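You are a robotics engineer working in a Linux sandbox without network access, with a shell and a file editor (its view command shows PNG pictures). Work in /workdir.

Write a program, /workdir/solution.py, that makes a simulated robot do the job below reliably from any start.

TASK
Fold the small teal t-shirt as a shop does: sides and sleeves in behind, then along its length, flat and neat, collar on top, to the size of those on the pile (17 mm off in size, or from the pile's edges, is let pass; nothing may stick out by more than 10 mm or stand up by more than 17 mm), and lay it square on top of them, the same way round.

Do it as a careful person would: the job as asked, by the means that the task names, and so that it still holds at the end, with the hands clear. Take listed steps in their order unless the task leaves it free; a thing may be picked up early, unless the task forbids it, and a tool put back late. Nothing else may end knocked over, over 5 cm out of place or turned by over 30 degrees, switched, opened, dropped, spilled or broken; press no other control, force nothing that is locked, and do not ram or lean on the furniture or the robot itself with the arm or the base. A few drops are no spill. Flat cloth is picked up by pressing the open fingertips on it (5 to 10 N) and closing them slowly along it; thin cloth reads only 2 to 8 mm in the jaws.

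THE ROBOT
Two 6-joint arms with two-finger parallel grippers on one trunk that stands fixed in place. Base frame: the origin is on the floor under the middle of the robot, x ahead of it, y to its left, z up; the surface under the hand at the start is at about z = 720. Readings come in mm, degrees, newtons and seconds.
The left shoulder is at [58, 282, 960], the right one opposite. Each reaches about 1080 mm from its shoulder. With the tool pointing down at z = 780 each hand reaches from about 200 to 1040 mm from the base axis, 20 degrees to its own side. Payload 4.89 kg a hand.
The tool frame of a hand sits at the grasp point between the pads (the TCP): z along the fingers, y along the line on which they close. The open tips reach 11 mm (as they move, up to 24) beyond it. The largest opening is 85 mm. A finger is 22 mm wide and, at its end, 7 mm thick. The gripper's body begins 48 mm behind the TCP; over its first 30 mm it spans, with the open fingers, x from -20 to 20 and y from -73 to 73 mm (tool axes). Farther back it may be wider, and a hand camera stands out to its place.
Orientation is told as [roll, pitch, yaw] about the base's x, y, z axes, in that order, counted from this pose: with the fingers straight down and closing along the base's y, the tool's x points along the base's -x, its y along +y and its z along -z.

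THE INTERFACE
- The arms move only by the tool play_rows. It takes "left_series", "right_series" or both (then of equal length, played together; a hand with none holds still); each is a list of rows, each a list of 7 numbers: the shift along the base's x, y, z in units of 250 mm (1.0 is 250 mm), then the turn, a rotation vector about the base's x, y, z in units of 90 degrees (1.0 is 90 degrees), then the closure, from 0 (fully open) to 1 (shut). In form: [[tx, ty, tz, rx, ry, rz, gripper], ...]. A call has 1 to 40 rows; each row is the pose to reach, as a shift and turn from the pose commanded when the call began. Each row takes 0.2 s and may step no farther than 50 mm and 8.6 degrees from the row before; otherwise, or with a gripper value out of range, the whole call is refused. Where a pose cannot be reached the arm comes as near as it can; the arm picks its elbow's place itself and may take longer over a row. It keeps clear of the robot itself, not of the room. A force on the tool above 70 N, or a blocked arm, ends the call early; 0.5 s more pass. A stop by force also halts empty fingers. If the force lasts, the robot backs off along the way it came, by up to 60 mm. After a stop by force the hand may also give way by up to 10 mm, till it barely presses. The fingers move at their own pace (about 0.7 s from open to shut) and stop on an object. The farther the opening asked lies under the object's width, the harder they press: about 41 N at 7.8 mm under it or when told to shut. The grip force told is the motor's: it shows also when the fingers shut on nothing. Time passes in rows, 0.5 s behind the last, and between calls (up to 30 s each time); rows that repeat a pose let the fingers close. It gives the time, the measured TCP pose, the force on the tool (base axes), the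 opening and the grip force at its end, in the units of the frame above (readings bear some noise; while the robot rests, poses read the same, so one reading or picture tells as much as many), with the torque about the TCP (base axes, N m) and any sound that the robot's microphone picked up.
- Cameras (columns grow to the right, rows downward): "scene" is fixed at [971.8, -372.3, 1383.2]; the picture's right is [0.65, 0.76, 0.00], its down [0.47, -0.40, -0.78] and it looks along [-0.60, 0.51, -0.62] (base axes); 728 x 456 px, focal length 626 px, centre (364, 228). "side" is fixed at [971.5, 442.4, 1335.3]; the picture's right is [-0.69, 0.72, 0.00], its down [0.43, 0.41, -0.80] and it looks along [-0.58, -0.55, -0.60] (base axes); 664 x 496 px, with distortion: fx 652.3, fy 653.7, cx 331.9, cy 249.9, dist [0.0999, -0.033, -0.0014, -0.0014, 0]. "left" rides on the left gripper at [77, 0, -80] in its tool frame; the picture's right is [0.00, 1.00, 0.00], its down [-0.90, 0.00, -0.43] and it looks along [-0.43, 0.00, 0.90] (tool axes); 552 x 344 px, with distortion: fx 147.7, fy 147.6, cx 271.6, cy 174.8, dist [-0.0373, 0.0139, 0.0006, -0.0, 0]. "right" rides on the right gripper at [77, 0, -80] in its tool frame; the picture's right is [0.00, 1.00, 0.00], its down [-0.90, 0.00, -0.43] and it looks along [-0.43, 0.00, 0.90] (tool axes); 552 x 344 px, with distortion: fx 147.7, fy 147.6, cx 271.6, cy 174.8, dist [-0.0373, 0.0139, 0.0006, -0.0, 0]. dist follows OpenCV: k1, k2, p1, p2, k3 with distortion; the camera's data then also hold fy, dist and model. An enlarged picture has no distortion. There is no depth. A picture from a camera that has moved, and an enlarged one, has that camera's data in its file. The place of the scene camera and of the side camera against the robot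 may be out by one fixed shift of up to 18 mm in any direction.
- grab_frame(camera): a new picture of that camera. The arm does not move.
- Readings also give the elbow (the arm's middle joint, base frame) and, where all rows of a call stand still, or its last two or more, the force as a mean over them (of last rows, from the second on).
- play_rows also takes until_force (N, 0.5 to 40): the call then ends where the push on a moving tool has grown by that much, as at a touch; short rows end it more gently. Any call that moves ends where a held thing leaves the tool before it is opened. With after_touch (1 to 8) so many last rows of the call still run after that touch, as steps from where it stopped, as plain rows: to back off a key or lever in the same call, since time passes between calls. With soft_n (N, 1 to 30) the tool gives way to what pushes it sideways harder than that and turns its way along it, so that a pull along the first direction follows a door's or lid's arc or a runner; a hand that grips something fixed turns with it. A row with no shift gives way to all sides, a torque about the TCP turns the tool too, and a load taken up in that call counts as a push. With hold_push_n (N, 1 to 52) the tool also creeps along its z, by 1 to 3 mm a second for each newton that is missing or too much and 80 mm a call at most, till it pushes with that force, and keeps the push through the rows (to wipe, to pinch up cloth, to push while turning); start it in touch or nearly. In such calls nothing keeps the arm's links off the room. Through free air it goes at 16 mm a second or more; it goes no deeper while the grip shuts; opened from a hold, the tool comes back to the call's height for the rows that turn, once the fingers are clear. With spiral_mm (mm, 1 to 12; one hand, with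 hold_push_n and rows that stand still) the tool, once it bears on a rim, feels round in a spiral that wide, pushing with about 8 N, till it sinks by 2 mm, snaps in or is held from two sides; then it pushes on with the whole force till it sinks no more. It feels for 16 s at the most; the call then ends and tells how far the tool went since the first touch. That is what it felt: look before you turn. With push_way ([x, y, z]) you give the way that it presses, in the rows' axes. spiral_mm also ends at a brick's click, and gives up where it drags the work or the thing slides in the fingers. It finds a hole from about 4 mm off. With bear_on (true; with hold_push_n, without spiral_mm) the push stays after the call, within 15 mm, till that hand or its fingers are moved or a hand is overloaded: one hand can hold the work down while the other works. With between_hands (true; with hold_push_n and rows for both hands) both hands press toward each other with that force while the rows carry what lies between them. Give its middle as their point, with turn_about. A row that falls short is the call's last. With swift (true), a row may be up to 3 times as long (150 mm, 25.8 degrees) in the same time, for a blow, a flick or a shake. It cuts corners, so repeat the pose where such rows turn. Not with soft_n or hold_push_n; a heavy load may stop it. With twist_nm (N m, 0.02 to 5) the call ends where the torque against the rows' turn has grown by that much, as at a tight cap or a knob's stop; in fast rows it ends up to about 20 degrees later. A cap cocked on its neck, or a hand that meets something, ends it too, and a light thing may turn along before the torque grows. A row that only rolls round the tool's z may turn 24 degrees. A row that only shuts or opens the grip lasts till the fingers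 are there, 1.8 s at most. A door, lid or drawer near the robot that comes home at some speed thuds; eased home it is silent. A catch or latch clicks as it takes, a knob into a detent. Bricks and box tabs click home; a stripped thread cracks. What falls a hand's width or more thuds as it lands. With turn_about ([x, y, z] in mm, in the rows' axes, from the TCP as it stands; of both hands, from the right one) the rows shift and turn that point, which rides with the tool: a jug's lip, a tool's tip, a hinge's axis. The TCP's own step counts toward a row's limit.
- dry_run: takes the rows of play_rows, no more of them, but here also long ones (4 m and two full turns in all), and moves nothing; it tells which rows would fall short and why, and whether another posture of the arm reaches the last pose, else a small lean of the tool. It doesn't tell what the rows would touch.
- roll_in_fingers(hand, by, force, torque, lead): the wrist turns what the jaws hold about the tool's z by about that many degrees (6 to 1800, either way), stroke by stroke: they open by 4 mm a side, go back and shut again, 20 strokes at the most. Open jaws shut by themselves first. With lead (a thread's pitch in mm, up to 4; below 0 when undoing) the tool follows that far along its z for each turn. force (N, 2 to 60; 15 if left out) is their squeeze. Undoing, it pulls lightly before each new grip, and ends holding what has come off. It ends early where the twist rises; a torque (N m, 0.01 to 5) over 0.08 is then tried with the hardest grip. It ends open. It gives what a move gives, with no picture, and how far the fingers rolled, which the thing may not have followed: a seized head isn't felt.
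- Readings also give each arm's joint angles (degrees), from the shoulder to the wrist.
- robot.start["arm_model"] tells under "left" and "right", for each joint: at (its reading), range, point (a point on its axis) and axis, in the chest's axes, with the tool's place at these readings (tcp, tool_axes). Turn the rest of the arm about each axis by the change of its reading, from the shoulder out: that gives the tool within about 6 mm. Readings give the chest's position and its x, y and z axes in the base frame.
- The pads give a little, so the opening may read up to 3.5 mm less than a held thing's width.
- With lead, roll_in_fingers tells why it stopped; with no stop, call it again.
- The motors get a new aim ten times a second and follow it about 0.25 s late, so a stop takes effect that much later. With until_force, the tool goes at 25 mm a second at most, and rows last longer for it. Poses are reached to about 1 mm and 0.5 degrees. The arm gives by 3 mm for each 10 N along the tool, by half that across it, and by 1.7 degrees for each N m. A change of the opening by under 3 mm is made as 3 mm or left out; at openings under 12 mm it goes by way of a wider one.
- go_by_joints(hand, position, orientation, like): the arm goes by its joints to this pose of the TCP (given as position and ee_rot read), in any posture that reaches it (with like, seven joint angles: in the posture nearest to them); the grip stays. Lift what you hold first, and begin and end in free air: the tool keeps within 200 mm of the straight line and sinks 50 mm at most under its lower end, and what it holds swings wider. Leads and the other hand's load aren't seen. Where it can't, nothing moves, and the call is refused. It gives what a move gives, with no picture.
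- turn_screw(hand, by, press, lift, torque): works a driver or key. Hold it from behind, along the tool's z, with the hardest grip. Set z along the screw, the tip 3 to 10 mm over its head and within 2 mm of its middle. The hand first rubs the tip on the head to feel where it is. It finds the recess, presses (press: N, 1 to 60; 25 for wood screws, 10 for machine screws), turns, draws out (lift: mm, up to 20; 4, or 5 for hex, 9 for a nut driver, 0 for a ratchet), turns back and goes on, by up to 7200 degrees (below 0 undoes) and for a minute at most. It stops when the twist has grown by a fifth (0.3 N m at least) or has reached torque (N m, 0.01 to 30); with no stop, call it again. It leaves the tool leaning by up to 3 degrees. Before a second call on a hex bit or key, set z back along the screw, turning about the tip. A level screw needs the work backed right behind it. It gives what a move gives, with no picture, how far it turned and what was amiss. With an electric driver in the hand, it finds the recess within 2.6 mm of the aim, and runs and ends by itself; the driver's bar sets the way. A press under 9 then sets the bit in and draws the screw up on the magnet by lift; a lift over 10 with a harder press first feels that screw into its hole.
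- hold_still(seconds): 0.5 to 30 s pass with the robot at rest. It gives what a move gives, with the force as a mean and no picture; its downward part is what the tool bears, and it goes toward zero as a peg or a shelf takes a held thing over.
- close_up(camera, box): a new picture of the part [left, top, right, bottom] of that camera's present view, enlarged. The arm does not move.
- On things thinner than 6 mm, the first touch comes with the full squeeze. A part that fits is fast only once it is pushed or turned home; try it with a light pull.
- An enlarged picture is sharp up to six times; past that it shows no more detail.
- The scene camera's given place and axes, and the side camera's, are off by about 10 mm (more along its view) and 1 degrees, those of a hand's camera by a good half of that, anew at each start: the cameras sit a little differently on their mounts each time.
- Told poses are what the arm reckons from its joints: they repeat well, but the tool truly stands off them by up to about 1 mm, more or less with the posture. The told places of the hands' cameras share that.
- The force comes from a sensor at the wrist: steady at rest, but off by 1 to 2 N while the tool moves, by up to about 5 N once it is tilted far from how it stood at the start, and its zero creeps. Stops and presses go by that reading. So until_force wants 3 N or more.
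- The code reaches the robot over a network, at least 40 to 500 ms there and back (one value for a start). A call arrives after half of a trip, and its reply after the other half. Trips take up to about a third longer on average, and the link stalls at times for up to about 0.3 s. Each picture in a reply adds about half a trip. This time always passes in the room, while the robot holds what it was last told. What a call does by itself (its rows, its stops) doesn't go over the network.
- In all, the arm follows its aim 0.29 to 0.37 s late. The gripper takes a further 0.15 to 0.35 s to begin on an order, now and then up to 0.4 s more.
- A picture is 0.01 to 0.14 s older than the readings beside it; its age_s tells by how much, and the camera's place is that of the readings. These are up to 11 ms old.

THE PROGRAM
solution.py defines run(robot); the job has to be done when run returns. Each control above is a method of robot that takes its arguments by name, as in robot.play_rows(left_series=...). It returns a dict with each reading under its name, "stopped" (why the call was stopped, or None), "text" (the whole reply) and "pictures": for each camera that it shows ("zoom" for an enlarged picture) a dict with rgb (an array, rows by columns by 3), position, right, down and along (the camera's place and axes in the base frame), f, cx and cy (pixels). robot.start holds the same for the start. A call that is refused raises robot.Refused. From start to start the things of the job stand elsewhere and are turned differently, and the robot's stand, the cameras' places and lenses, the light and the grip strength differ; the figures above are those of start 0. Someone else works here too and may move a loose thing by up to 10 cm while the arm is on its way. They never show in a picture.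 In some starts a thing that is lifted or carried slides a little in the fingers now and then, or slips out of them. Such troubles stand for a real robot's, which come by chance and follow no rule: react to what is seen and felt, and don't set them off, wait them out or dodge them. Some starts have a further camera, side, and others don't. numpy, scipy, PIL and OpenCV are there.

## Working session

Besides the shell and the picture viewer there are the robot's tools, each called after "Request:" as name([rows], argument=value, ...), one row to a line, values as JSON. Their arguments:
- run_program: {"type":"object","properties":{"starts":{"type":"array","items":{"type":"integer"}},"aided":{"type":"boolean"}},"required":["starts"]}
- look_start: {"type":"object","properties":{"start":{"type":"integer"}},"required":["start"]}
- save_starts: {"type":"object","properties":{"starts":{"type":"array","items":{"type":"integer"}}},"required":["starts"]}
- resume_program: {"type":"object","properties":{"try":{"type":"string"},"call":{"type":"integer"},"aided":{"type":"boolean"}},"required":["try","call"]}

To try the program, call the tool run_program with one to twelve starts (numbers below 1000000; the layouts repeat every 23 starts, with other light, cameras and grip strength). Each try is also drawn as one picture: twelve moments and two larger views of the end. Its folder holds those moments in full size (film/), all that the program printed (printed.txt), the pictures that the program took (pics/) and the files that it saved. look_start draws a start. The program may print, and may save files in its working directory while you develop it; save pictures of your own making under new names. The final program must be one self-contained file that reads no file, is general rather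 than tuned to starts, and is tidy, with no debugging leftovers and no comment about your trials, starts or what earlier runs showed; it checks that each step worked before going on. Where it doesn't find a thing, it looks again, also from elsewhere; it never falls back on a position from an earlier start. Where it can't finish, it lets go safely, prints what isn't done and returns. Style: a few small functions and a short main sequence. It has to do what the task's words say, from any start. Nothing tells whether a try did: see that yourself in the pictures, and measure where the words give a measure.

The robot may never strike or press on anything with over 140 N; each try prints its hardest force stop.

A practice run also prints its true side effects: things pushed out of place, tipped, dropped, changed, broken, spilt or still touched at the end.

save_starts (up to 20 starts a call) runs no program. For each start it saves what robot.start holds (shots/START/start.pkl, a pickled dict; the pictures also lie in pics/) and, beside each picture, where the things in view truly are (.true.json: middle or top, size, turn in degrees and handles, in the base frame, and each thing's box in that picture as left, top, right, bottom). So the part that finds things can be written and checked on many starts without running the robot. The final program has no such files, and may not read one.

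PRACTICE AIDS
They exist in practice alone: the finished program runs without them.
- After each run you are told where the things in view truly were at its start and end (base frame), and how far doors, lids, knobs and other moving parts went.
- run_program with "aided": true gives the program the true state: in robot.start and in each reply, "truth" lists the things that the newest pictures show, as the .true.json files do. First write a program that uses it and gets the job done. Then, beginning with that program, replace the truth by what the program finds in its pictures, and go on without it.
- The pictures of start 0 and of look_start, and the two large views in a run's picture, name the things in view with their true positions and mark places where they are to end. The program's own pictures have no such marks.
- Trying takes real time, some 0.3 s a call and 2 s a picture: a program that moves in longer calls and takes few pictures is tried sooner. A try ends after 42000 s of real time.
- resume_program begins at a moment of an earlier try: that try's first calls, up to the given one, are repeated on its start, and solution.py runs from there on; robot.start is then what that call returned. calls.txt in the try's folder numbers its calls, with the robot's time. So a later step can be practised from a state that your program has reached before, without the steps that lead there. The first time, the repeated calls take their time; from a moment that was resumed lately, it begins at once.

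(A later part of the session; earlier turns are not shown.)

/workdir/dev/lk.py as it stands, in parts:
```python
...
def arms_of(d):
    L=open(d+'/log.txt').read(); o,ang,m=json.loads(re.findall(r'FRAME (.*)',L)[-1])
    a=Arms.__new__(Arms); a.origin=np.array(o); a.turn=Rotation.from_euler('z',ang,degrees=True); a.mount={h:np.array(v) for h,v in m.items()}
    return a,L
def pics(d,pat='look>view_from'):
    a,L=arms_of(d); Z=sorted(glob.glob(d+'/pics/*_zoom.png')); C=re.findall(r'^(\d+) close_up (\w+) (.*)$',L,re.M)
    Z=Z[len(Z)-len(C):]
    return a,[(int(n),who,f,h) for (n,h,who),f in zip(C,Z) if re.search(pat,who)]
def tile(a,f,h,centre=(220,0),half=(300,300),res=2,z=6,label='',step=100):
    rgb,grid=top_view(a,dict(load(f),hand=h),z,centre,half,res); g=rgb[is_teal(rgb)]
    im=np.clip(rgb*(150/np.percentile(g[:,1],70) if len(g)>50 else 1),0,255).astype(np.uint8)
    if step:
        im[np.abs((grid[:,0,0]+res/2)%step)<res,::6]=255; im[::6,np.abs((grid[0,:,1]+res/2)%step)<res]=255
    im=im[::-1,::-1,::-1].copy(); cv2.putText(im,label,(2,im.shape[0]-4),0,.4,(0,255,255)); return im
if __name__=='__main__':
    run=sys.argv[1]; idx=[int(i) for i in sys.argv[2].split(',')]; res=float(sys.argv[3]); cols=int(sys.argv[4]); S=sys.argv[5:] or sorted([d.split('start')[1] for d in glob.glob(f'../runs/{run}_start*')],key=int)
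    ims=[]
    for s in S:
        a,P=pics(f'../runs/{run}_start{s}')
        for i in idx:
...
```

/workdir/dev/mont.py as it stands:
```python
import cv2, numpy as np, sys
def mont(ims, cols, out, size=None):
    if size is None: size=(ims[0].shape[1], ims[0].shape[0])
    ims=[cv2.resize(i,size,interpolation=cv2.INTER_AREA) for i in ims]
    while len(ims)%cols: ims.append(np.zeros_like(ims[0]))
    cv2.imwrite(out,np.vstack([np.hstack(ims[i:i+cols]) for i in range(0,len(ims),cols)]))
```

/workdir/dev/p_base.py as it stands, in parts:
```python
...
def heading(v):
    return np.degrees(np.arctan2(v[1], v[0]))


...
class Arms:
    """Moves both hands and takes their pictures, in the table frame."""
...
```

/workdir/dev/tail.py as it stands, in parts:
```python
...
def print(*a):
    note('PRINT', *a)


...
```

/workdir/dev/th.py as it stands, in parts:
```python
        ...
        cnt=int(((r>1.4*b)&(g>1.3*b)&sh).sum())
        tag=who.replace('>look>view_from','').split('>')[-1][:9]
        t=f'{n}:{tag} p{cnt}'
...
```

Request:
run_program(starts=[0,1,2,3,4,5,6,9,11,13,18,19], aided=true)

```text
start 0: the program ran to its end; ended at 320 s after 136 calls; force stops 0; side effects: none; picture: runs/017_start0/film.png
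truly, at the start (base frame, mm): small teal t-shirt middle [700.0, 25.0, 746.0], its own corners (two of the hem, then the upper outer ends) [[716.0, 13.0, 721.0], [699.0, 78.0, 721.0], [688.0, 119.0, 725.0], [743.0, -65.0, 721.0]], the middle of its top edge [732.0, 135.0, 721.0], 24% lying open; folded t-shirt middle [754.0, -290.0, 772.0], turned -97.0 degrees; folded t-shirt middle [752.0, -295.0, 751.0], turned -96.0 degrees; folded t-shirt middle [757.0, -303.0, 730.0], turned -99.0 degrees; walnut peg middle [700.0, 424.0, 737.0], turned -90.0 degrees; raised panel middle [505.0, 475.0, 729.0], turned -90.0 degrees; raised panel middle [597.0, 475.0, 729.0], turned -90.0 degrees; walnut peg middle [700.0, 470.0, 737.0], turned -90.0 degrees; walnut peg middle [750.0, 424.0, 737.0], turned -90.0 degrees; peg holder middle [725.0, 470.0, 729.0], turned -90.0 degrees; walnut peg middle [750.0, 470.0, 737.0], turned -90.0 degrees; walnut peg middle [700.0, 516.0, 737.0], turned -90.0 degrees
truly, at the end (base frame, mm): small teal t-shirt middle [746.0, -281.0, 795.0], its own corners (two of the hem, then the upper outer ends) [[863.0, -219.0, 787.0], [830.0, -389.0, 797.0], [806.0, -332.0, 788.0], [780.0, -235.0, 794.0]], the middle of its top edge [856.0, -272.0, 784.0], 30% lying open; folded t-shirt middle [754.0, -290.0, 772.0], turned -97.0 degrees; folded t-shirt middle [752.0, -295.0, 751.0], turned -96.0 degrees; walnut peg middle [700.0, 516.0, 737.0], turned -90.0 degrees; walnut peg middle [700.0, 470.0, 737.0], turned -90.0 degrees; walnut peg middle [750.0, 516.0, 737.0], turned -90.0 degrees; walnut peg middle [750.0, 470.0, 737.0], turned -90.0 degrees; walnut peg middle [700.0, 424.0, 737.0], turned -90.0 degrees; walnut peg middle [750.0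, 424.0, 737.0], turned -90.0 degrees; peg holder middle [725.0, 470.0, 729.0], turned -90.0 degrees; folded t-shirt middle [757.0, -303.0, 730.0], turned -99.0 degrees; raised panel middle [597.0, 475.0, 729.0], turned -90.0 degrees; raised panel middle [505.0, 475.0, 729.0], turned -90.0 degrees

start 1: the program ran to its end; ended at 282 s after 138 calls; force stops 0; side effects: none; picture: runs/017_start1/film.png
truly, at the start (base frame, mm): small teal t-shirt middle [669.0, -50.0, 746.0], its own corners (two of the hem, then the upper outer ends) [[687.0, -54.0, 721.0], [645.0, -2.0, 721.0], [618.0, 31.0, 725.0], [744.0, -113.0, 721.0]], the middle of its top edge [652.0, 64.0, 721.0], 24% lying open; folded t-shirt middle [555.0, -304.0, 772.0], turned -93.0 degrees; folded t-shirt middle [553.0, -306.0, 751.0], turned -92.0 degrees; folded t-shirt middle [559.0, -314.0, 730.0], turned -95.0 degrees; walnut peg middle [700.0, 374.0, 737.0], turned -90.0 degrees; walnut peg middle [650.0, 374.0, 737.0], turned -90.0 degrees; walnut peg middle [700.0, 420.0, 737.0], turned -90.0 degrees; walnut peg middle [650.0, 420.0, 737.0], turned -90.0 degrees; peg holder middle [675.0, 420.0, 729.0], turned -90.0 degrees; walnut peg middle [700.0, 466.0, 737.0], turned -90.0 degrees; walnut peg middle [650.0, 466.0, 737.0], turned -90.0 degrees; raised panel middle [547.0, 425.0, 729.0], turned -90.0 degrees; raised panel middle [455.0, 425.0, 729.0], turned -90.0 degrees
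truly, at the end (base frame, mm): small teal t-shirt middle [540.0, -296.0, 794.0], its own corners (two of the hem, then the upper outer ends) [[625.0, -259.0, 784.0], [627.0, -405.0, 790.0], [585.0, -330.0, 787.0], [590.0, -355.0, 799.0]], the middle of its top edge [658.0, -294.0, 784.0], 32% lying open; folded t-shirt middle [555.0, -304.0, 772.0], turned -93.0 degrees; folded t-shirt middle [553.0, -306.0, 751.0], turned -92.0 degrees; walnut peg middle [650.0, 466.0, 737.0], turned -90.0 degrees; walnut peg middle [650.0, 420.0, 737.0], turned -90.0 degrees; walnut peg middle [700.0, 466.0, 737.0], turned -90.0 degrees; walnut peg middle [700.0, 420.0, 737.0], turned -90.0 degrees; walnut peg middle [650.0, 374.0, 737.0], turned -90.0 degrees; folded t-shirt middle [559.0, -314.0, 730.0], turned -95.0 degrees; peg holder middle [675.0, 420.0, 729.0], turned -90.0 degrees; walnut peg middle [700.0, 374.0, 737.0], turned -90.0 degrees; raised panel middle [547.0, 425.0, 729.0], turned -90.0 degrees; raised panel middle [455.0, 425.0, 729.0], turned -90.0 degrees

start 2: the program ran to its end; ended at 285 s after 138 calls; force stops 0; side effects: none; picture: runs/017_start2/film.png
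truly, at the start (base frame, mm): small teal t-shirt middle [647.0, 36.0, 746.0], its own corners (two of the hem, then the upper outer ends) [[662.0, 24.0, 721.0], [649.0, 90.0, 721.0], [641.0, 131.0, 725.0], [685.0, -55.0, 721.0]], the middle of its top edge [686.0, 145.0, 721.0], 24% lying open; walnut peg middle [700.0, 474.0, 737.0], turned -90.0 degrees; walnut peg middle [650.0, 474.0, 737.0], turned -90.0 degrees; folded t-shirt middle [594.0, -243.0, 772.0], turned -88.0 degrees; walnut peg middle [700.0, 520.0, 737.0], turned -90.0 degrees; walnut peg middle [650.0, 520.0, 737.0], turned -90.0 degrees; folded t-shirt middle [595.0, -241.0, 751.0], turned -87.0 degrees; peg holder middle [675.0, 520.0, 729.0], turned -90.0 degrees; walnut peg middle [700.0, 566.0, 737.0], turned -90.0 degrees; walnut peg middle [650.0, 566.0, 737.0], turned -90.0 degrees; folded t-shirt middle [601.0, -248.0, 730.0], turned -89.0 degrees; raised panel middle [547.0, 525.0, 729.0], turned -90.0 degrees; raised panel middle [455.0, 525.0, 729.0], turned -90.0 degrees
truly, at the end (base frame, mm): small teal t-shirt middle [587.0, -243.0, 794.0], its own corners (two of the hem, then the upper outer ends) [[679.0, -204.0, 798.0], [687.0, -309.0, 788.0], [634.0, -246.0, 787.0], [645.0, -269.0, 804.0]], the middle of its top edge [700.0, -226.0, 784.0], 29% lying open; folded t-shirt middle [594.0, -243.0, 772.0], turned -88.0 degrees; folded t-shirt middle [595.0, -241.0, 751.0], turned -87.0 degrees; walnut peg middle [650.0, 520.0, 737.0], turned -90.0 degrees; walnut peg middle [650.0, 566.0, 737.0], turned -90.0 degrees; walnut peg middle [650.0, 474.0, 737.0], turned -90.0 degrees; walnut peg middle [700.0, 520.0, 737.0], turned -90.0 degrees; walnut peg middle [700.0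, 566.0, 737.0], turned -90.0 degrees; walnut peg middle [700.0, 474.0, 737.0], turned -90.0 degrees; folded t-shirt middle [601.0, -248.0, 730.0], turned -89.0 degrees; peg holder middle [675.0, 520.0, 729.0], turned -90.0 degrees; raised panel middle [547.0, 525.0, 729.0], turned -90.0 degrees; raised panel middle [455.0, 525.0, 729.0], turned -90.0 degrees

start 3: the program ran to its end; ended at 303 s after 142 calls; force stops 0; side effects: none; picture: runs/017_start3/film.png
truly, at the start (base frame, mm): small teal t-shirt middle [656.0, 61.0, 746.0], its own corners (two of the hem, then the upper outer ends) [[673.0, 55.0, 721.0], [638.0, 112.0, 721.0], [616.0, 147.0, 725.0], [723.0, -11.0, 721.0]], the middle of its top edge [653.0, 176.0, 721.0], 24% lying open; folded t-shirt middle [639.0, -298.0, 772.0], turned -94.0 degrees; folded t-shirt middle [638.0, -300.0, 751.0], turned -93.0 degrees; folded t-shirt middle [643.0, -308.0, 730.0], turned -96.0 degrees; raised panel middle [505.0, 475.0, 729.0], turned -90.0 degrees; raised panel middle [597.0, 475.0, 729.0], turned -90.0 degrees; walnut peg middle [700.0, 424.0, 737.0], turned -90.0 degrees; walnut peg middle [700.0, 470.0, 737.0], turned -90.0 degrees; walnut peg middle [750.0, 424.0, 737.0], turned -90.0 degrees; walnut peg middle [700.0, 516.0, 737.0], turned -90.0 degrees; peg holder middle [725.0, 470.0, 729.0], turned -90.0 degrees; walnut peg middle [750.0, 470.0, 737.0], turned -90.0 degrees; walnut peg middle [750.0, 516.0, 737.0], turned -90.0 degrees
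truly, at the end (base frame, mm): small teal t-shirt middle [624.0, -295.0, 795.0], its own corners (two of the hem, then the upper outer ends) [[693.0, -267.0, 788.0], [674.0, -399.0, 765.0], [681.0, -335.0, 787.0], [683.0, -349.0, 805.0]], the middle of its top edge [753.0, -280.0, 784.0], 32% lying open; folded t-shirt middle [639.0, -298.0, 772.0], turned -94.0 degrees; folded t-shirt middle [638.0, -300.0, 751.0], turned -93.0 degrees; walnut peg middle [700.0, 470.0, 737.0], turned -90.0 degrees; walnut peg middle [700.0, 516.0, 737.0], turned -90.0 degrees; walnut peg middle [700.0, 424.0, 737.0], turned -90.0 degrees; walnut peg middle [750.0, 470.0, 737.0], turned -90.0 degrees; walnut peg middle [750.0, 516.0, 737.0], turned -90.0 degrees; walnut peg middle [750.0, 424.0, 737.0], turned -90.0 degrees; folded t-shirt middle [643.0, -308.0, 730.0], turned -96.0 degrees; peg holder middle [725.0, 470.0, 729.0], turned -90.0 degrees; raised panel middle [597.0, 475.0, 729.0], turned -90.0 degrees; raised panel middle [505.0, 475.0, 729.0], turned -90.0 degrees

start 4: the program ran to its end; ended at 339 s after 139 calls; force stops 0; side effects: none; picture: runs/017_start4/film.png
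truly, at the start (base frame, mm): small teal t-shirt middle [733.0, -87.0, 746.0], its own corners (two of the hem, then the upper outer ends) [[749.0, -97.0, 721.0], [727.0, -34.0, 721.0], [712.0, 6.0, 725.0], [784.0, -172.0, 721.0]], the middle of its top edge [755.0, 26.0, 721.0], 24% lying open; folded t-shirt middle [757.0, -342.0, 772.0], turned -96.0 degrees; folded t-shirt middle [755.0, -346.0, 751.0], turned -95.0 degrees; folded t-shirt middle [761.0, -354.0, 730.0], turned -97.0 degrees; raised panel middle [605.0, 375.0, 729.0], turned -90.0 degrees; raised panel middle [697.0, 375.0, 729.0], turned -90.0 degrees; walnut peg middle [800.0, 324.0, 737.0], turned -90.0 degrees; walnut peg middle [800.0, 370.0, 737.0], turned -90.0 degrees; walnut peg middle [850.0, 324.0, 737.0], turned -90.0 degrees; peg holder middle [825.0, 370.0, 729.0], turned -90.0 degrees; walnut peg middle [800.0, 416.0, 737.0], turned -90.0 degrees; walnut peg middle [850.0, 370.0, 737.0], turned -90.0 degrees; walnut peg middle [850.0, 416.0, 737.0], turned -90.0 degrees
truly, at the end (base frame, mm): small teal t-shirt middle [747.0, -337.0, 794.0], its own corners (two of the hem, then the upper outer ends) [[846.0, -292.0, 796.0], [802.0, -447.0, 755.0], [803.0, -368.0, 786.0], [787.0, -378.0, 800.0]], the middle of its top edge [862.0, -329.0, 784.0], 32% lying open; folded t-shirt middle [757.0, -342.0, 772.0], turned -96.0 degrees; folded t-shirt middle [755.0, -346.0, 751.0], turned -95.0 degrees; walnut peg middle [800.0, 416.0, 737.0], turned -90.0 degrees; walnut peg middle [800.0, 370.0, 737.0], turned -90.0 degrees; walnut peg middle [850.0, 416.0, 737.0], turned -90.0 degrees; folded t-shirt middle [761.0, -354.0, 730.0], turned -97.0 degrees; walnut peg middle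 [850.0, 370.0, 737.0], turned -90.0 degrees; walnut peg middle [800.0, 324.0, 737.0], turned -90.0 degrees; peg holder middle [825.0, 370.0, 729.0], turned -90.0 degrees; walnut peg middle [850.0, 324.0, 737.0], turned -90.0 degrees; raised panel middle [697.0, 375.0, 729.0], turned -90.0 degrees; raised panel middle [605.0, 375.0, 729.0], turned -90.0 degrees

start 5: the program ran to its end; ended at 338 s after 141 calls; force stops 0; side effects: none; picture: runs/017_start5/film.png
truly, at the start (base frame, mm): small teal t-shirt middle [641.0, 24.0, 746.0], its own corners (two of the hem, then the upper outer ends) [[658.0, 16.0, 721.0], [629.0, 77.0, 721.0], [611.0, 114.0, 725.0], [700.0, -55.0, 721.0]], the middle of its top edge [651.0, 139.0, 721.0], 24% lying open; folded t-shirt middle [769.0, -194.0, 772.0], turned -107.0 degrees; walnut peg middle [700.0, 474.0, 737.0], turned -90.0 degrees; folded t-shirt middle [766.0, -197.0, 751.0], turned -106.0 degrees; walnut peg middle [750.0, 474.0, 737.0], turned -90.0 degrees; walnut peg middle [700.0, 520.0, 737.0], turned -90.0 degrees; folded t-shirt middle [770.0, -202.0, 730.0], turned -108.0 degrees; raised panel middle [597.0, 525.0, 729.0], turned -90.0 degrees; walnut peg middle [750.0, 520.0, 737.0], turned -90.0 degrees; peg holder middle [725.0, 520.0, 729.0], turned -90.0 degrees; raised panel middle [505.0, 525.0, 729.0], turned -90.0 degrees; walnut peg middle [700.0, 566.0, 737.0], turned -90.0 degrees; walnut peg middle [750.0, 566.0, 737.0], turned -90.0 degrees
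truly, at the end (base frame, mm): small teal t-shirt middle [763.0, -192.0, 795.0], its own corners (two of the hem, then the upper outer ends) [[851.0, -180.0, 796.0], [843.0, -299.0, 790.0], [824.0, -251.0, 788.0], [807.0, -243.0, 798.0]], the middle of its top edge [881.0, -197.0, 784.0], 30% lying open; folded t-shirt middle [773.0, -202.0, 772.0], turned -105.0 degrees; walnut peg middle [700.0, 566.0, 737.0], turned -90.0 degrees; folded t-shirt middle [767.0, -202.0, 751.0], turned -104.0 degrees; walnut peg middle [700.0, 520.0, 737.0], turned -90.0 degrees; walnut peg middle [750.0, 566.0, 737.0], turned -90.0 degrees; walnut peg middle [750.0, 520.0, 737.0], turned -90.0 degrees; walnut peg middle [700.0, 474.0, 737.0], turned -90.0 degrees; peg holder middle [725.0, 520.0, 729.0], turned -90.0 degrees; walnut peg middle [750.0, 474.0, 737.0], turned -90.0 degrees; folded t-shirt middle [771.0, -206.0, 730.0], turned -107.0 degrees; raised panel middle [597.0, 525.0, 729.0], turned -90.0 degrees; raised panel middle [505.0, 525.0, 729.0], turned -90.0 degrees

start 6: the program ran to its end; ended at 302 s after 138 calls; force stops 0; side effects: none; picture: runs/017_start6/film.png
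truly, at the start (base frame, mm): small teal t-shirt middle [717.0, 109.0, 746.0], its own corners (two of the hem, then the upper outer ends) [[735.0, 104.0, 721.0], [698.0, 159.0, 721.0], [675.0, 194.0, 725.0], [787.0, 39.0, 721.0]], the middle of its top edge [711.0, 224.0, 721.0], 24% lying open; folded t-shirt middle [756.0, -104.0, 772.0], turned -94.0 degrees; folded t-shirt middle [755.0, -106.0, 751.0], turned -93.0 degrees; folded t-shirt middle [760.0, -114.0, 730.0], turned -95.0 degrees; raised panel middle [505.0, 575.0, 729.0], turned -90.0 degrees; walnut peg middle [700.0, 524.0, 737.0], turned -90.0 degrees; raised panel middle [597.0, 575.0, 729.0], turned -90.0 degrees; walnut peg middle [750.0, 524.0, 737.0], turned -90.0 degrees; walnut peg middle [700.0, 570.0, 737.0], turned -90.0 degrees; peg holder middle [725.0, 570.0, 729.0], turned -90.0 degrees; walnut peg middle [750.0, 570.0, 737.0], turned -90.0 degrees; walnut peg middle [700.0, 616.0, 737.0], turned -90.0 degrees
truly, at the end (base frame, mm): small teal t-shirt middle [748.0, -101.0, 792.0], its own corners (two of the hem, then the upper outer ends) [[862.0, -51.0, 786.0], [820.0, -208.0, 740.0], [800.0, -149.0, 787.0], [796.0, -146.0, 806.0]], the middle of its top edge [862.0, -86.0, 784.0], 30% lying open; folded t-shirt middle [756.0, -104.0, 772.0], turned -94.0 degrees; walnut peg middle [700.0, 616.0, 737.0], turned -90.0 degrees; folded t-shirt middle [755.0, -106.0, 751.0], turned -93.0 degrees; walnut peg middle [700.0, 570.0, 737.0], turned -90.0 degrees; walnut peg middle [750.0, 616.0, 737.0], turned -90.0 degrees; walnut peg middle [750.0, 570.0, 737.0], turned -90.0 degrees; walnut peg middle [700.0, 524.0, 737.0], turned -90.0 degrees; peg holder middle [725.0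, 570.0, 729.0], turned -90.0 degrees; walnut peg middle [750.0, 524.0, 737.0], turned -90.0 degrees; folded t-shirt middle [760.0, -114.0, 730.0], turned -95.0 degrees; raised panel middle [597.0, 575.0, 729.0], turned -90.0 degrees; raised panel middle [505.0, 575.0, 729.0], turned -90.0 degrees

start 9: the program ran to its end; ended at 310 s after 138 calls; force stops 0; side effects: none; picture: runs/017_start9/film.png
truly, at the start (base frame, mm): small teal t-shirt middle [805.0, 252.0, 746.0], its own corners (two of the hem, then the upper outer ends) [[819.0, 239.0, 721.0], [811.0, 306.0, 721.0], [805.0, 347.0, 725.0], [836.0, 158.0, 721.0]], the middle of its top edge [851.0, 358.0, 721.0], 24% lying open; raised panel middle [605.0, 625.0, 729.0], turned -90.0 degrees; folded t-shirt middle [824.0, -130.0, 772.0], turned -79.0 degrees; raised panel middle [697.0, 625.0, 729.0], turned -90.0 degrees; folded t-shirt middle [824.0, -125.0, 751.0], turned -78.0 degrees; walnut peg middle [800.0, 574.0, 737.0], turned -90.0 degrees; folded t-shirt middle [831.0, -130.0, 730.0], turned -81.0 degrees; walnut peg middle [800.0, 620.0, 737.0], turned -90.0 degrees
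truly, at the end (base frame, mm): small teal t-shirt middle [805.0, -143.0, 795.0], its own corners (two of the hem, then the upper outer ends) [[887.0, -63.0, 788.0], [850.0, -222.0, 742.0], [877.0, -226.0, 772.0], [840.0, -175.0, 790.0]], the middle of its top edge [917.0, -97.0, 784.0], 31% lying open; folded t-shirt middle [824.0, -130.0, 772.0], turned -79.0 degrees; folded t-shirt middle [824.0, -125.0, 751.0], turned -78.0 degrees; walnut peg middle [800.0, 666.0, 737.0], turned -90.0 degrees; walnut peg middle [800.0, 620.0, 737.0], turned -90.0 degrees; walnut peg middle [850.0, 666.0, 737.0], turned -90.0 degrees; walnut peg middle [850.0, 620.0, 737.0], turned -90.0 degrees; walnut peg middle [800.0, 574.0, 737.0], turned -90.0 degrees; folded t-shirt middle [831.0, -130.0, 730.0], turned -81.0 degrees; peg holder middle [825.0, 620.0, 729.0], turned -90.0 degrees; walnut peg middle [850.0, 574.0, 737.0], turned -90.0 degrees; raised panel middle [697.0, 625.0, 729.0], turned -90.0 degrees; raised panel middle [605.0, 625.0, 729.0], turned -90.0 degrees

start 11: the program ran to its end; ended at 62 s after 30 calls; force stops 0; side effects: none; picture: runs/017_start11/film.png
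truly, at the start (base frame, mm): small teal t-shirt middle [598.0, -149.0, 746.0], its own corners (two of the hem, then the upper outer ends) [[612.0, -162.0, 721.0], [604.0, -95.0, 721.0], [599.0, -54.0, 725.0], [628.0, -243.0, 721.0]], the middle of its top edge [645.0, -43.0, 721.0], 24% lying open; folded t-shirt middle [663.0, -503.0, 772.0], turned -95.0 degrees; folded t-shirt middle [662.0, -506.0, 751.0], turned -94.0 degrees; walnut peg middle [600.0, 224.0, 737.0], turned -90.0 degrees; folded t-shirt middle [667.0, -514.0, 730.0], turned -97.0 degrees; walnut peg middle [650.0, 224.0, 737.0], turned -90.0 degrees; walnut peg middle [600.0, 270.0, 737.0], turned -90.0 degrees; walnut peg middle [650.0, 270.0, 737.0], turned -90.0 degrees; raised panel middle [497.0, 275.0, 729.0], turned -90.0 degrees; peg holder middle [625.0, 270.0, 729.0], turned -90.0 degrees; walnut peg middle [600.0, 316.0, 737.0], turned -90.0 degrees; walnut peg middle [650.0, 316.0, 737.0], turned -90.0 degrees; raised panel middle [405.0, 275.0, 729.0], turned -90.0 degrees
truly, at the end (base frame, mm): small teal t-shirt middle [512.0, -192.0, 729.0], its own corners (two of the hem, then the upper outer ends) [[468.0, -308.0, 724.0], [304.0, -180.0, 718.0], [306.0, -157.0, 702.0], [732.0, -200.0, 724.0]], the middle of its top edge [511.0, -161.0, 722.0], 40% lying open; folded t-shirt middle [663.0, -503.0, 772.0], turned -95.0 degrees; walnut peg middle [600.0, 316.0, 737.0], turned -90.0 degrees; folded t-shirt middle [662.0, -506.0, 751.0], turned -94.0 degrees; walnut peg middle [600.0, 270.0, 737.0], turned -90.0 degrees; walnut peg middle [650.0, 316.0, 737.0], turned -90.0 degrees; walnut peg middle [650.0, 270.0, 737.0], turned -90.0 degrees; walnut peg middle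 [600.0, 224.0, 737.0], turned -90.0 degrees; peg holder middle [625.0, 270.0, 729.0], turned -90.0 degrees; walnut peg middle [650.0, 224.0, 737.0], turned -90.0 degrees; raised panel middle [497.0, 275.0, 729.0], turned -90.0 degrees; folded t-shirt middle [667.0, -514.0, 730.0], turned -97.0 degrees; raised panel middle [405.0, 275.0, 729.0], turned -90.0 degrees

start 13: the program ran to its end; ended at 299 s after 138 calls; force stops 0; side effects: none; picture: runs/017_start13/film.png
truly, at the start (base frame, mm): small teal t-shirt middle [784.0, 91.0, 746.0], its own corners (two of the hem, then the upper outer ends) [[801.0, 82.0, 721.0], [775.0, 144.0, 721.0], [758.0, 182.0, 725.0], [840.0, 9.0, 721.0]], the middle of its top edge [799.0, 205.0, 721.0], 24% lying open; raised panel middle [655.0, 525.0, 729.0], turned -90.0 degrees; raised panel middle [747.0, 525.0, 729.0], turned -90.0 degrees; walnut peg middle [850.0, 474.0, 737.0], turned -90.0 degrees; walnut peg middle [850.0, 520.0, 737.0], turned -90.0 degrees; walnut peg middle [900.0, 474.0, 737.0], turned -90.0 degrees; peg holder middle [875.0, 520.0, 729.0], turned -90.0 degrees; walnut peg middle [850.0, 566.0, 737.0], turned -90.0 degrees; walnut peg middle [900.0, 520.0, 737.0], turned -90.0 degrees; folded t-shirt middle [807.0, -228.0, 772.0], turned -59.0 degrees; folded t-shirt middle [805.0, -233.0, 751.0], turned -58.0 degrees; folded t-shirt middle [814.0, -235.0, 730.0], turned -61.0 degrees
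truly, at the end (base frame, mm): small teal t-shirt middle [797.0, -233.0, 793.0], its own corners (two of the hem, then the upper outer ends) [[854.0, -128.0, 789.0], [915.0, -272.0, 749.0], [836.0, -217.0, 787.0], [857.0, -234.0, 796.0]], the middle of its top edge [893.0, -169.0, 784.0], 31% lying open; folded t-shirt middle [807.0, -228.0, 772.0], turned -59.0 degrees; folded t-shirt middle [805.0, -233.0, 751.0], turned -58.0 degrees; walnut peg middle [850.0, 520.0, 737.0], turned -90.0 degrees; walnut peg middle [900.0, 566.0, 737.0], turned -90.0 degrees; walnut peg middle [900.0, 520.0, 737.0], turned -90.0 degrees; folded t-shirt middle [814.0, -235.0, 730.0], turned -61.0 degrees; walnut peg middle [850.0, 474.0, 737.0], turned -90.0 degrees; peg holder middle [875.0, 520.0, 729.0], turned -90.0 degrees; walnut peg middle [900.0, 474.0, 737.0], turned -90.0 degrees; raised panel middle [747.0, 525.0, 729.0], turned -90.0 degrees

start 18: the program ran to its end; ended at 275 s after 118 calls; force stops 1, the hardest at 70 N; side effects: none; picture: runs/017_start18/film.png
truly, at the start (base frame, mm): small teal t-shirt middle [471.0, -440.0, 746.0], its own corners (two of the hem, then the upper outer ends) [[472.0, -459.0, 721.0], [510.0, -404.0, 721.0], [533.0, -369.0, 725.0], [432.0, -531.0, 721.0]], the middle of its top edge [575.0, -391.0, 721.0], 24% lying open; raised panel middle [658.0, 14.0, 729.0], turned -135.0 degrees; raised panel middle [723.0, -51.0, 729.0], turned -135.0 degrees; folded t-shirt middle [316.0, -627.0, 772.0], turned -134.0 degrees; folded t-shirt middle [318.0, -627.0, 751.0], turned -133.0 degrees; walnut peg middle [759.0, -160.0, 737.0], turned -135.0 degrees; folded t-shirt middle [316.0, -635.0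, 730.0], turned -135.0 degrees; walnut peg middle [795.0, -195.0, 737.0], turned -135.0 degrees; peg holder middle [810.0, -145.0, 729.0], turned -135.0 degrees
truly, at the end (base frame, mm): small teal t-shirt middle [501.0, -318.0, 753.0], its own corners (two of the hem, then the upper outer ends) [[578.0, -245.0, 734.0], [429.0, -364.0, 721.0], [520.0, -298.0, 728.0], [509.0, -361.0, 728.0]], the middle of its top edge [498.0, -332.0, 721.0], 17% lying open; folded t-shirt middle [317.0, -629.0, 772.0], turned -134.0 degrees; folded t-shirt middle [319.0, -628.0, 751.0], turned -133.0 degrees; walnut peg middle [825.0, -94.0, 737.0], turned -135.0 degrees; walnut peg middle [792.0, -127.0, 737.0], turned -135.0 degrees; walnut peg middle [860.0, -130.0, 737.0], turned -135.0 degrees; walnut peg middle [827.0, -162.0, 737.0], turned -135.0 degrees; folded t-shirt middle [317.0, -636.0, 730.0], turned -135.0 degrees; walnut peg middle [759.0, -160.0, 737.0], turned -135.0 degrees; peg holder middle [810.0, -145.0, 729.0], turned -135.0 degrees; walnut peg middle [795.0, -195.0, 737.0], turned -135.0 degrees; raised panel middle [723.0, -51.0, 729.0], turned -135.0 degrees; raised panel middle [658.0, 14.0, 729.0], turned -135.0 degrees

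start 19: the program ran to its end; ended at 280 s after 142 calls; force stops 0; side effects: none; picture: runs/017_start19/film.png
truly, at the start (base frame, mm): small teal t-shirt middle [643.0, -96.0, 746.0], its own corners (two of the hem, then the upper outer ends) [[660.0, -102.0, 721.0], [625.0, -45.0, 721.0], [603.0, -10.0, 725.0], [710.0, -168.0, 721.0]], the middle of its top edge [640.0, 19.0, 721.0], 24% lying open; folded t-shirt middle [757.0, -414.0, 772.0], turned -93.0 degrees; folded t-shirt middle [756.0, -416.0, 751.0], turned -92.0 degrees; walnut peg middle [700.0, 324.0, 737.0], turned -90.0 degrees; walnut peg middle [750.0, 324.0, 737.0], turned -90.0 degrees; walnut peg middle [700.0, 370.0, 737.0], turned -90.0 degrees; folded t-shirt middle [762.0, -424.0, 730.0], turned -95.0 degrees; walnut peg middle [750.0, 370.0, 737.0], turned -90.0 degrees; peg holder middle [725.0, 370.0, 729.0], turned -90.0 degrees; walnut peg middle [700.0, 416.0, 737.0], turned -90.0 degrees; raised panel middle [597.0, 375.0, 729.0], turned -90.0 degrees; walnut peg middle [750.0, 416.0, 737.0], turned -90.0 degrees; raised panel middle [505.0, 375.0, 729.0], turned -90.0 degrees
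truly, at the end (base frame, mm): small teal t-shirt middle [751.0, -415.0, 797.0], its own corners (two of the hem, then the upper outer ends) [[817.0, -378.0, 787.0], [811.0, -514.0, 798.0], [798.0, -379.0, 801.0], [824.0, -444.0, 795.0]], the middle of its top edge [845.0, -428.0, 785.0], 29% lying open; folded t-shirt middle [758.0, -414.0, 772.0], turned -93.0 degrees; folded t-shirt middle [756.0, -416.0, 751.0], turned -92.0 degrees; walnut peg middle [700.0, 324.0, 737.0], turned -90.0 degrees; walnut peg middle [750.0, 370.0, 737.0], turned -90.0 degrees; walnut peg middle [750.0, 324.0, 737.0], turned -90.0 degrees; peg holder middle [725.0, 370.0, 729.0], turned -90.0 degrees; folded t-shirt middle [762.0, -424.0, 730.0], turned -95.0 degrees; raised panel middle [505.0, 375.0, 729.0], turned -90.0 degrees
```

```bash
cd /workdir/dev; for s in 0 1 2 3 4 5 6 9 11 13 18 19; do echo "s$s $(grep -h -e PRINT -e Traceback ../runs/017_start$s/log.txt) | $(grep -h -e '= packet' ../runs/017_start$s/log.txt | sed 's/np.float64//g;s/array//g' | cut -c1-250) | $(grep ' top ' ../runs/017_start$s/log.txt | tail -3 | sed 's/.* top//' | tr '\n' ' ')"; done; cat > st.py <<'E'
"""stages: spread, after each fold step, strip, packet, final"""
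import sys
from lk import *
run=sys.argv[1]; cols=sys.argv[2].split(','); res=float(sys.argv[3]); S=sys.argv[4:] or sorted([d.split('start')[1] for d in glob.glob(f'../runs/{run}_start*')],key=int)
ims=[]
for s in S:
    d=f'../runs/{run}_start{s}'; a,P=pics(d); L=open(d+'/log.txt').read()
    for p in P: pass
    print(s,[(p[0],p[1].replace('>look>view_from','')[-22:]) for p in P])
    break
E
python3 st.py 017 a 2
```

```text
s0 PRINT Not done: the shirt lies on the pile, but is off the pile's size or edges |    = packet Box(centre=([152.2058143 , -80.67646988]), axis=([0.99705449, 0.07669649]), length=(219.28411351713896), width=(200.6439343334532)) Box(centre=([ 319.0250551 , -398.61360037]), axis=([ 0.99328519, -0.11569152]), length=(230.2811128431487) |  820.0  814.0  815.0 
s1 PRINT Not done: the shirt lies on the pile, but is off the pile's size or edges |    = packet Box(centre=([172.99996844, -22.00000031]), axis=([1.00000000e+00, 9.70967671e-09]), length=(221.00000809320494), width=(208.00000323724305)) Box(centre=([ 168.18612252, -384.16100476]), axis=([ 0.99926117, -0.03843312]), length=(228.22180 |  816.0  815.0  815.0 
s2 PRINT Not done: the shirt lies on the pile, but is off the pile's size or edges |    = packet Box(centre=([168.73362509,   7.00887871]), axis=([ 0.99944491, -0.03331482]), length=(221.47866605446262), width=(184.23212062396084)) Box(centre=([ 210.27117094, -389.73933092]), axis=([0.99874201, 0.05014369]), length=(227.5188512544573 |  814.0  812.0  813.0 
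s3 PRINT Not done: the shirt lies on the pile, but is off the pile's size or edges |    = packet Box(centre=([147.83903913, -22.18400856]), axis=([0.99955472, 0.02983903]), length=(232.5982337881676), width=(198.09176687670293)) Box(centre=([ 203.50957196, -389.01078189]), axis=([ 0.99813103, -0.06111005]), length=(226.815085253927), |  819.0  817.0  817.0 
s4 PRINT Not done: the shirt lies on the pile, but is off the pile's size or edges |    = packet Box(centre=([ 77.70657488, -41.6730065 ]), axis=([0.99407271, 0.10871726]), length=(221.70779955453213), width=(205.371555946333)) Box(centre=([ 219.53237784, -384.26272906]), axis=([ 0.99540903, -0.09571241]), length=(225.87970958320926) |  815.0  813.0  815.0 
s5  |    = packet Box(centre=([120.64290542, -43.66923339]), axis=([ 0.99769391, -0.06787387]), length=(227.15017083174314), width=(186.52712627300306)) Box(centre=([ 338.19655501, -382.80849105]), axis=([ 0.96409796, -0.26554684]), length=(227.28283812333 |  815.0  814.0  815.0 
s6 PRINT Not done: the shirt lies on the pile, but is off the pile's size or edges |    = packet Box(centre=([112., -35.]), axis=([1., 0.]), length=(215.0), width=(204.0)) Box(centre=([ 321.99010013, -334.1995067 ]), axis=([ 0.99875234, -0.04993767]), length=(227.32623358663778), width=(186.37965113418167)) 62.568766907334435 |  814.0  813.0  814.0 
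s9 PRINT Not done: the shirt lies on the pile, but is off the pile's size or edges |    = packet Box(centre=([  78.41482222, -104.80247251]), axis=([0.99534212, 0.09640568]), length=(220.4204114741632), width=(195.4247012705418)) Box(centre=([ 288.89829611, -404.10461171]), axis=([0.97897766, 0.20396748]), length=(224.83988056489915) |  829.0  817.0  816.0 
s11 PRINT Not done: the shirt slipped from the fingers |  |  757.0  753.0  752.0 
s13 PRINT Not done: the shirt lies on the pile, but is off the pile's size or edges |    = packet Box(centre=([ 83.45550252, -88.85765266]), axis=([0.99832391, 0.0578738 ]), length=(218.5509981524806), width=(208.58069886765924)) Box(centre=([ 225.29213483, -415.06741573]), axis=([0.8479983 , 0.52999894]), length=(229.1155577693267),  |  815.0  814.0  814.0 
s18 PRINT Not done: an arm was stopped while carrying the shirt |    = packet Box(centre=([85.92136189, -3.31351172]), axis=([0.99937312, 0.03540288]), length=(219.0062266319008), width=(204.08579443331374)) Box(centre=([ 284.59664799, -358.08089602]), axis=([0.99942732, 0.03383823]), length=(230.08031160218675), w |  808.0  810.0  810.0 
s19 PRINT Not done: the shirt lies on the pile, but is off the pile's size or edges |    = packet Box(centre=([168.00001769, -18.0000002 ]), axis=([1.00000000e+00, 1.78635202e-08]), length=(222.99994104920276), width=(182.00000471592642)) Box(centre=([ 323.45546492, -415.59646323]), axis=([ 0.99853445, -0.05411979]), length=(230.01009 |  818.0  818.0  818.0 
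0 [(21, 'spread'), (31, 'spread>open_up'), (42, 'spread'), (61, 'spread'), (69, 'es>fold_side>fold_side'), (79, 'fold_sides'), (87, 'es>fold_side>fold_side'), (97, 'fold_sides'), (106, 'fold_length'), (135, 'check_result')]
```

```bash
cd /workdir/dev; cat > fin.py <<'E'
import sys
from lk import *
def packet_of(L):
    m=re.findall(r'= packet Box\(centre=array\((.*?)\), axis=array\((.*?)\), length=(.*?), width=(.*?)\) Box\(centre=array\((.*?)\), axis=array\((.*?)\), length=(.*?), width=(.*?)\) (.*)',L)
    return [np.array(eval(x)) for x in m[-1]] if m else None
def framed(a,cc,aa):
    b=Arms.__new__(Arms); b.origin=a.origin+a.turn.apply([*cc,0]); b.turn=a.turn*Rotation.from_euler('z',heading(aa),degrees=True); b.mount=a.mount; return b
if __name__=='__main__':
    run=sys.argv[1]; S=sys.argv[2:] or sorted([d.split('start')[1] for d in glob.glob(f'../runs/{run}_start*')],key=int)
    ims=[]
    for s in S:
        d=f'../runs/{run}_start{s}'; a,P=pics(d); L=open(d+'/log.txt').read(); m=packet_of(L)
        if not m: continue
        c,ax,ln,w,pc,pax,pl,pw,h=m
        pk=[p for p in P if 'fold_length' in p[1]][-1:]; fn=[p for p in P if 'check_result' in p[1]][-1:]
        if not fn: continue
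        for p,cc,aa,z in((pk[0],c,ax,14),(fn[0],pc,pax,h+10)):
            im=tile(framed(a,cc,aa),p[2],p[3],(0,0),(150,125),1.0,z,f's{s}',0); cv2.rectangle(im,(125-94,150-114),(125+94,150+114),(255,255,255),1); ims.append(im)
    mont(ims,6,'v.png',(250,300))
E
python3 fin.py 017; cp v.png v2.png; python3 lk.py 017 3,4,5,6,7 2 5 0 1 2 3 4 5
```

```text
(no output)
```

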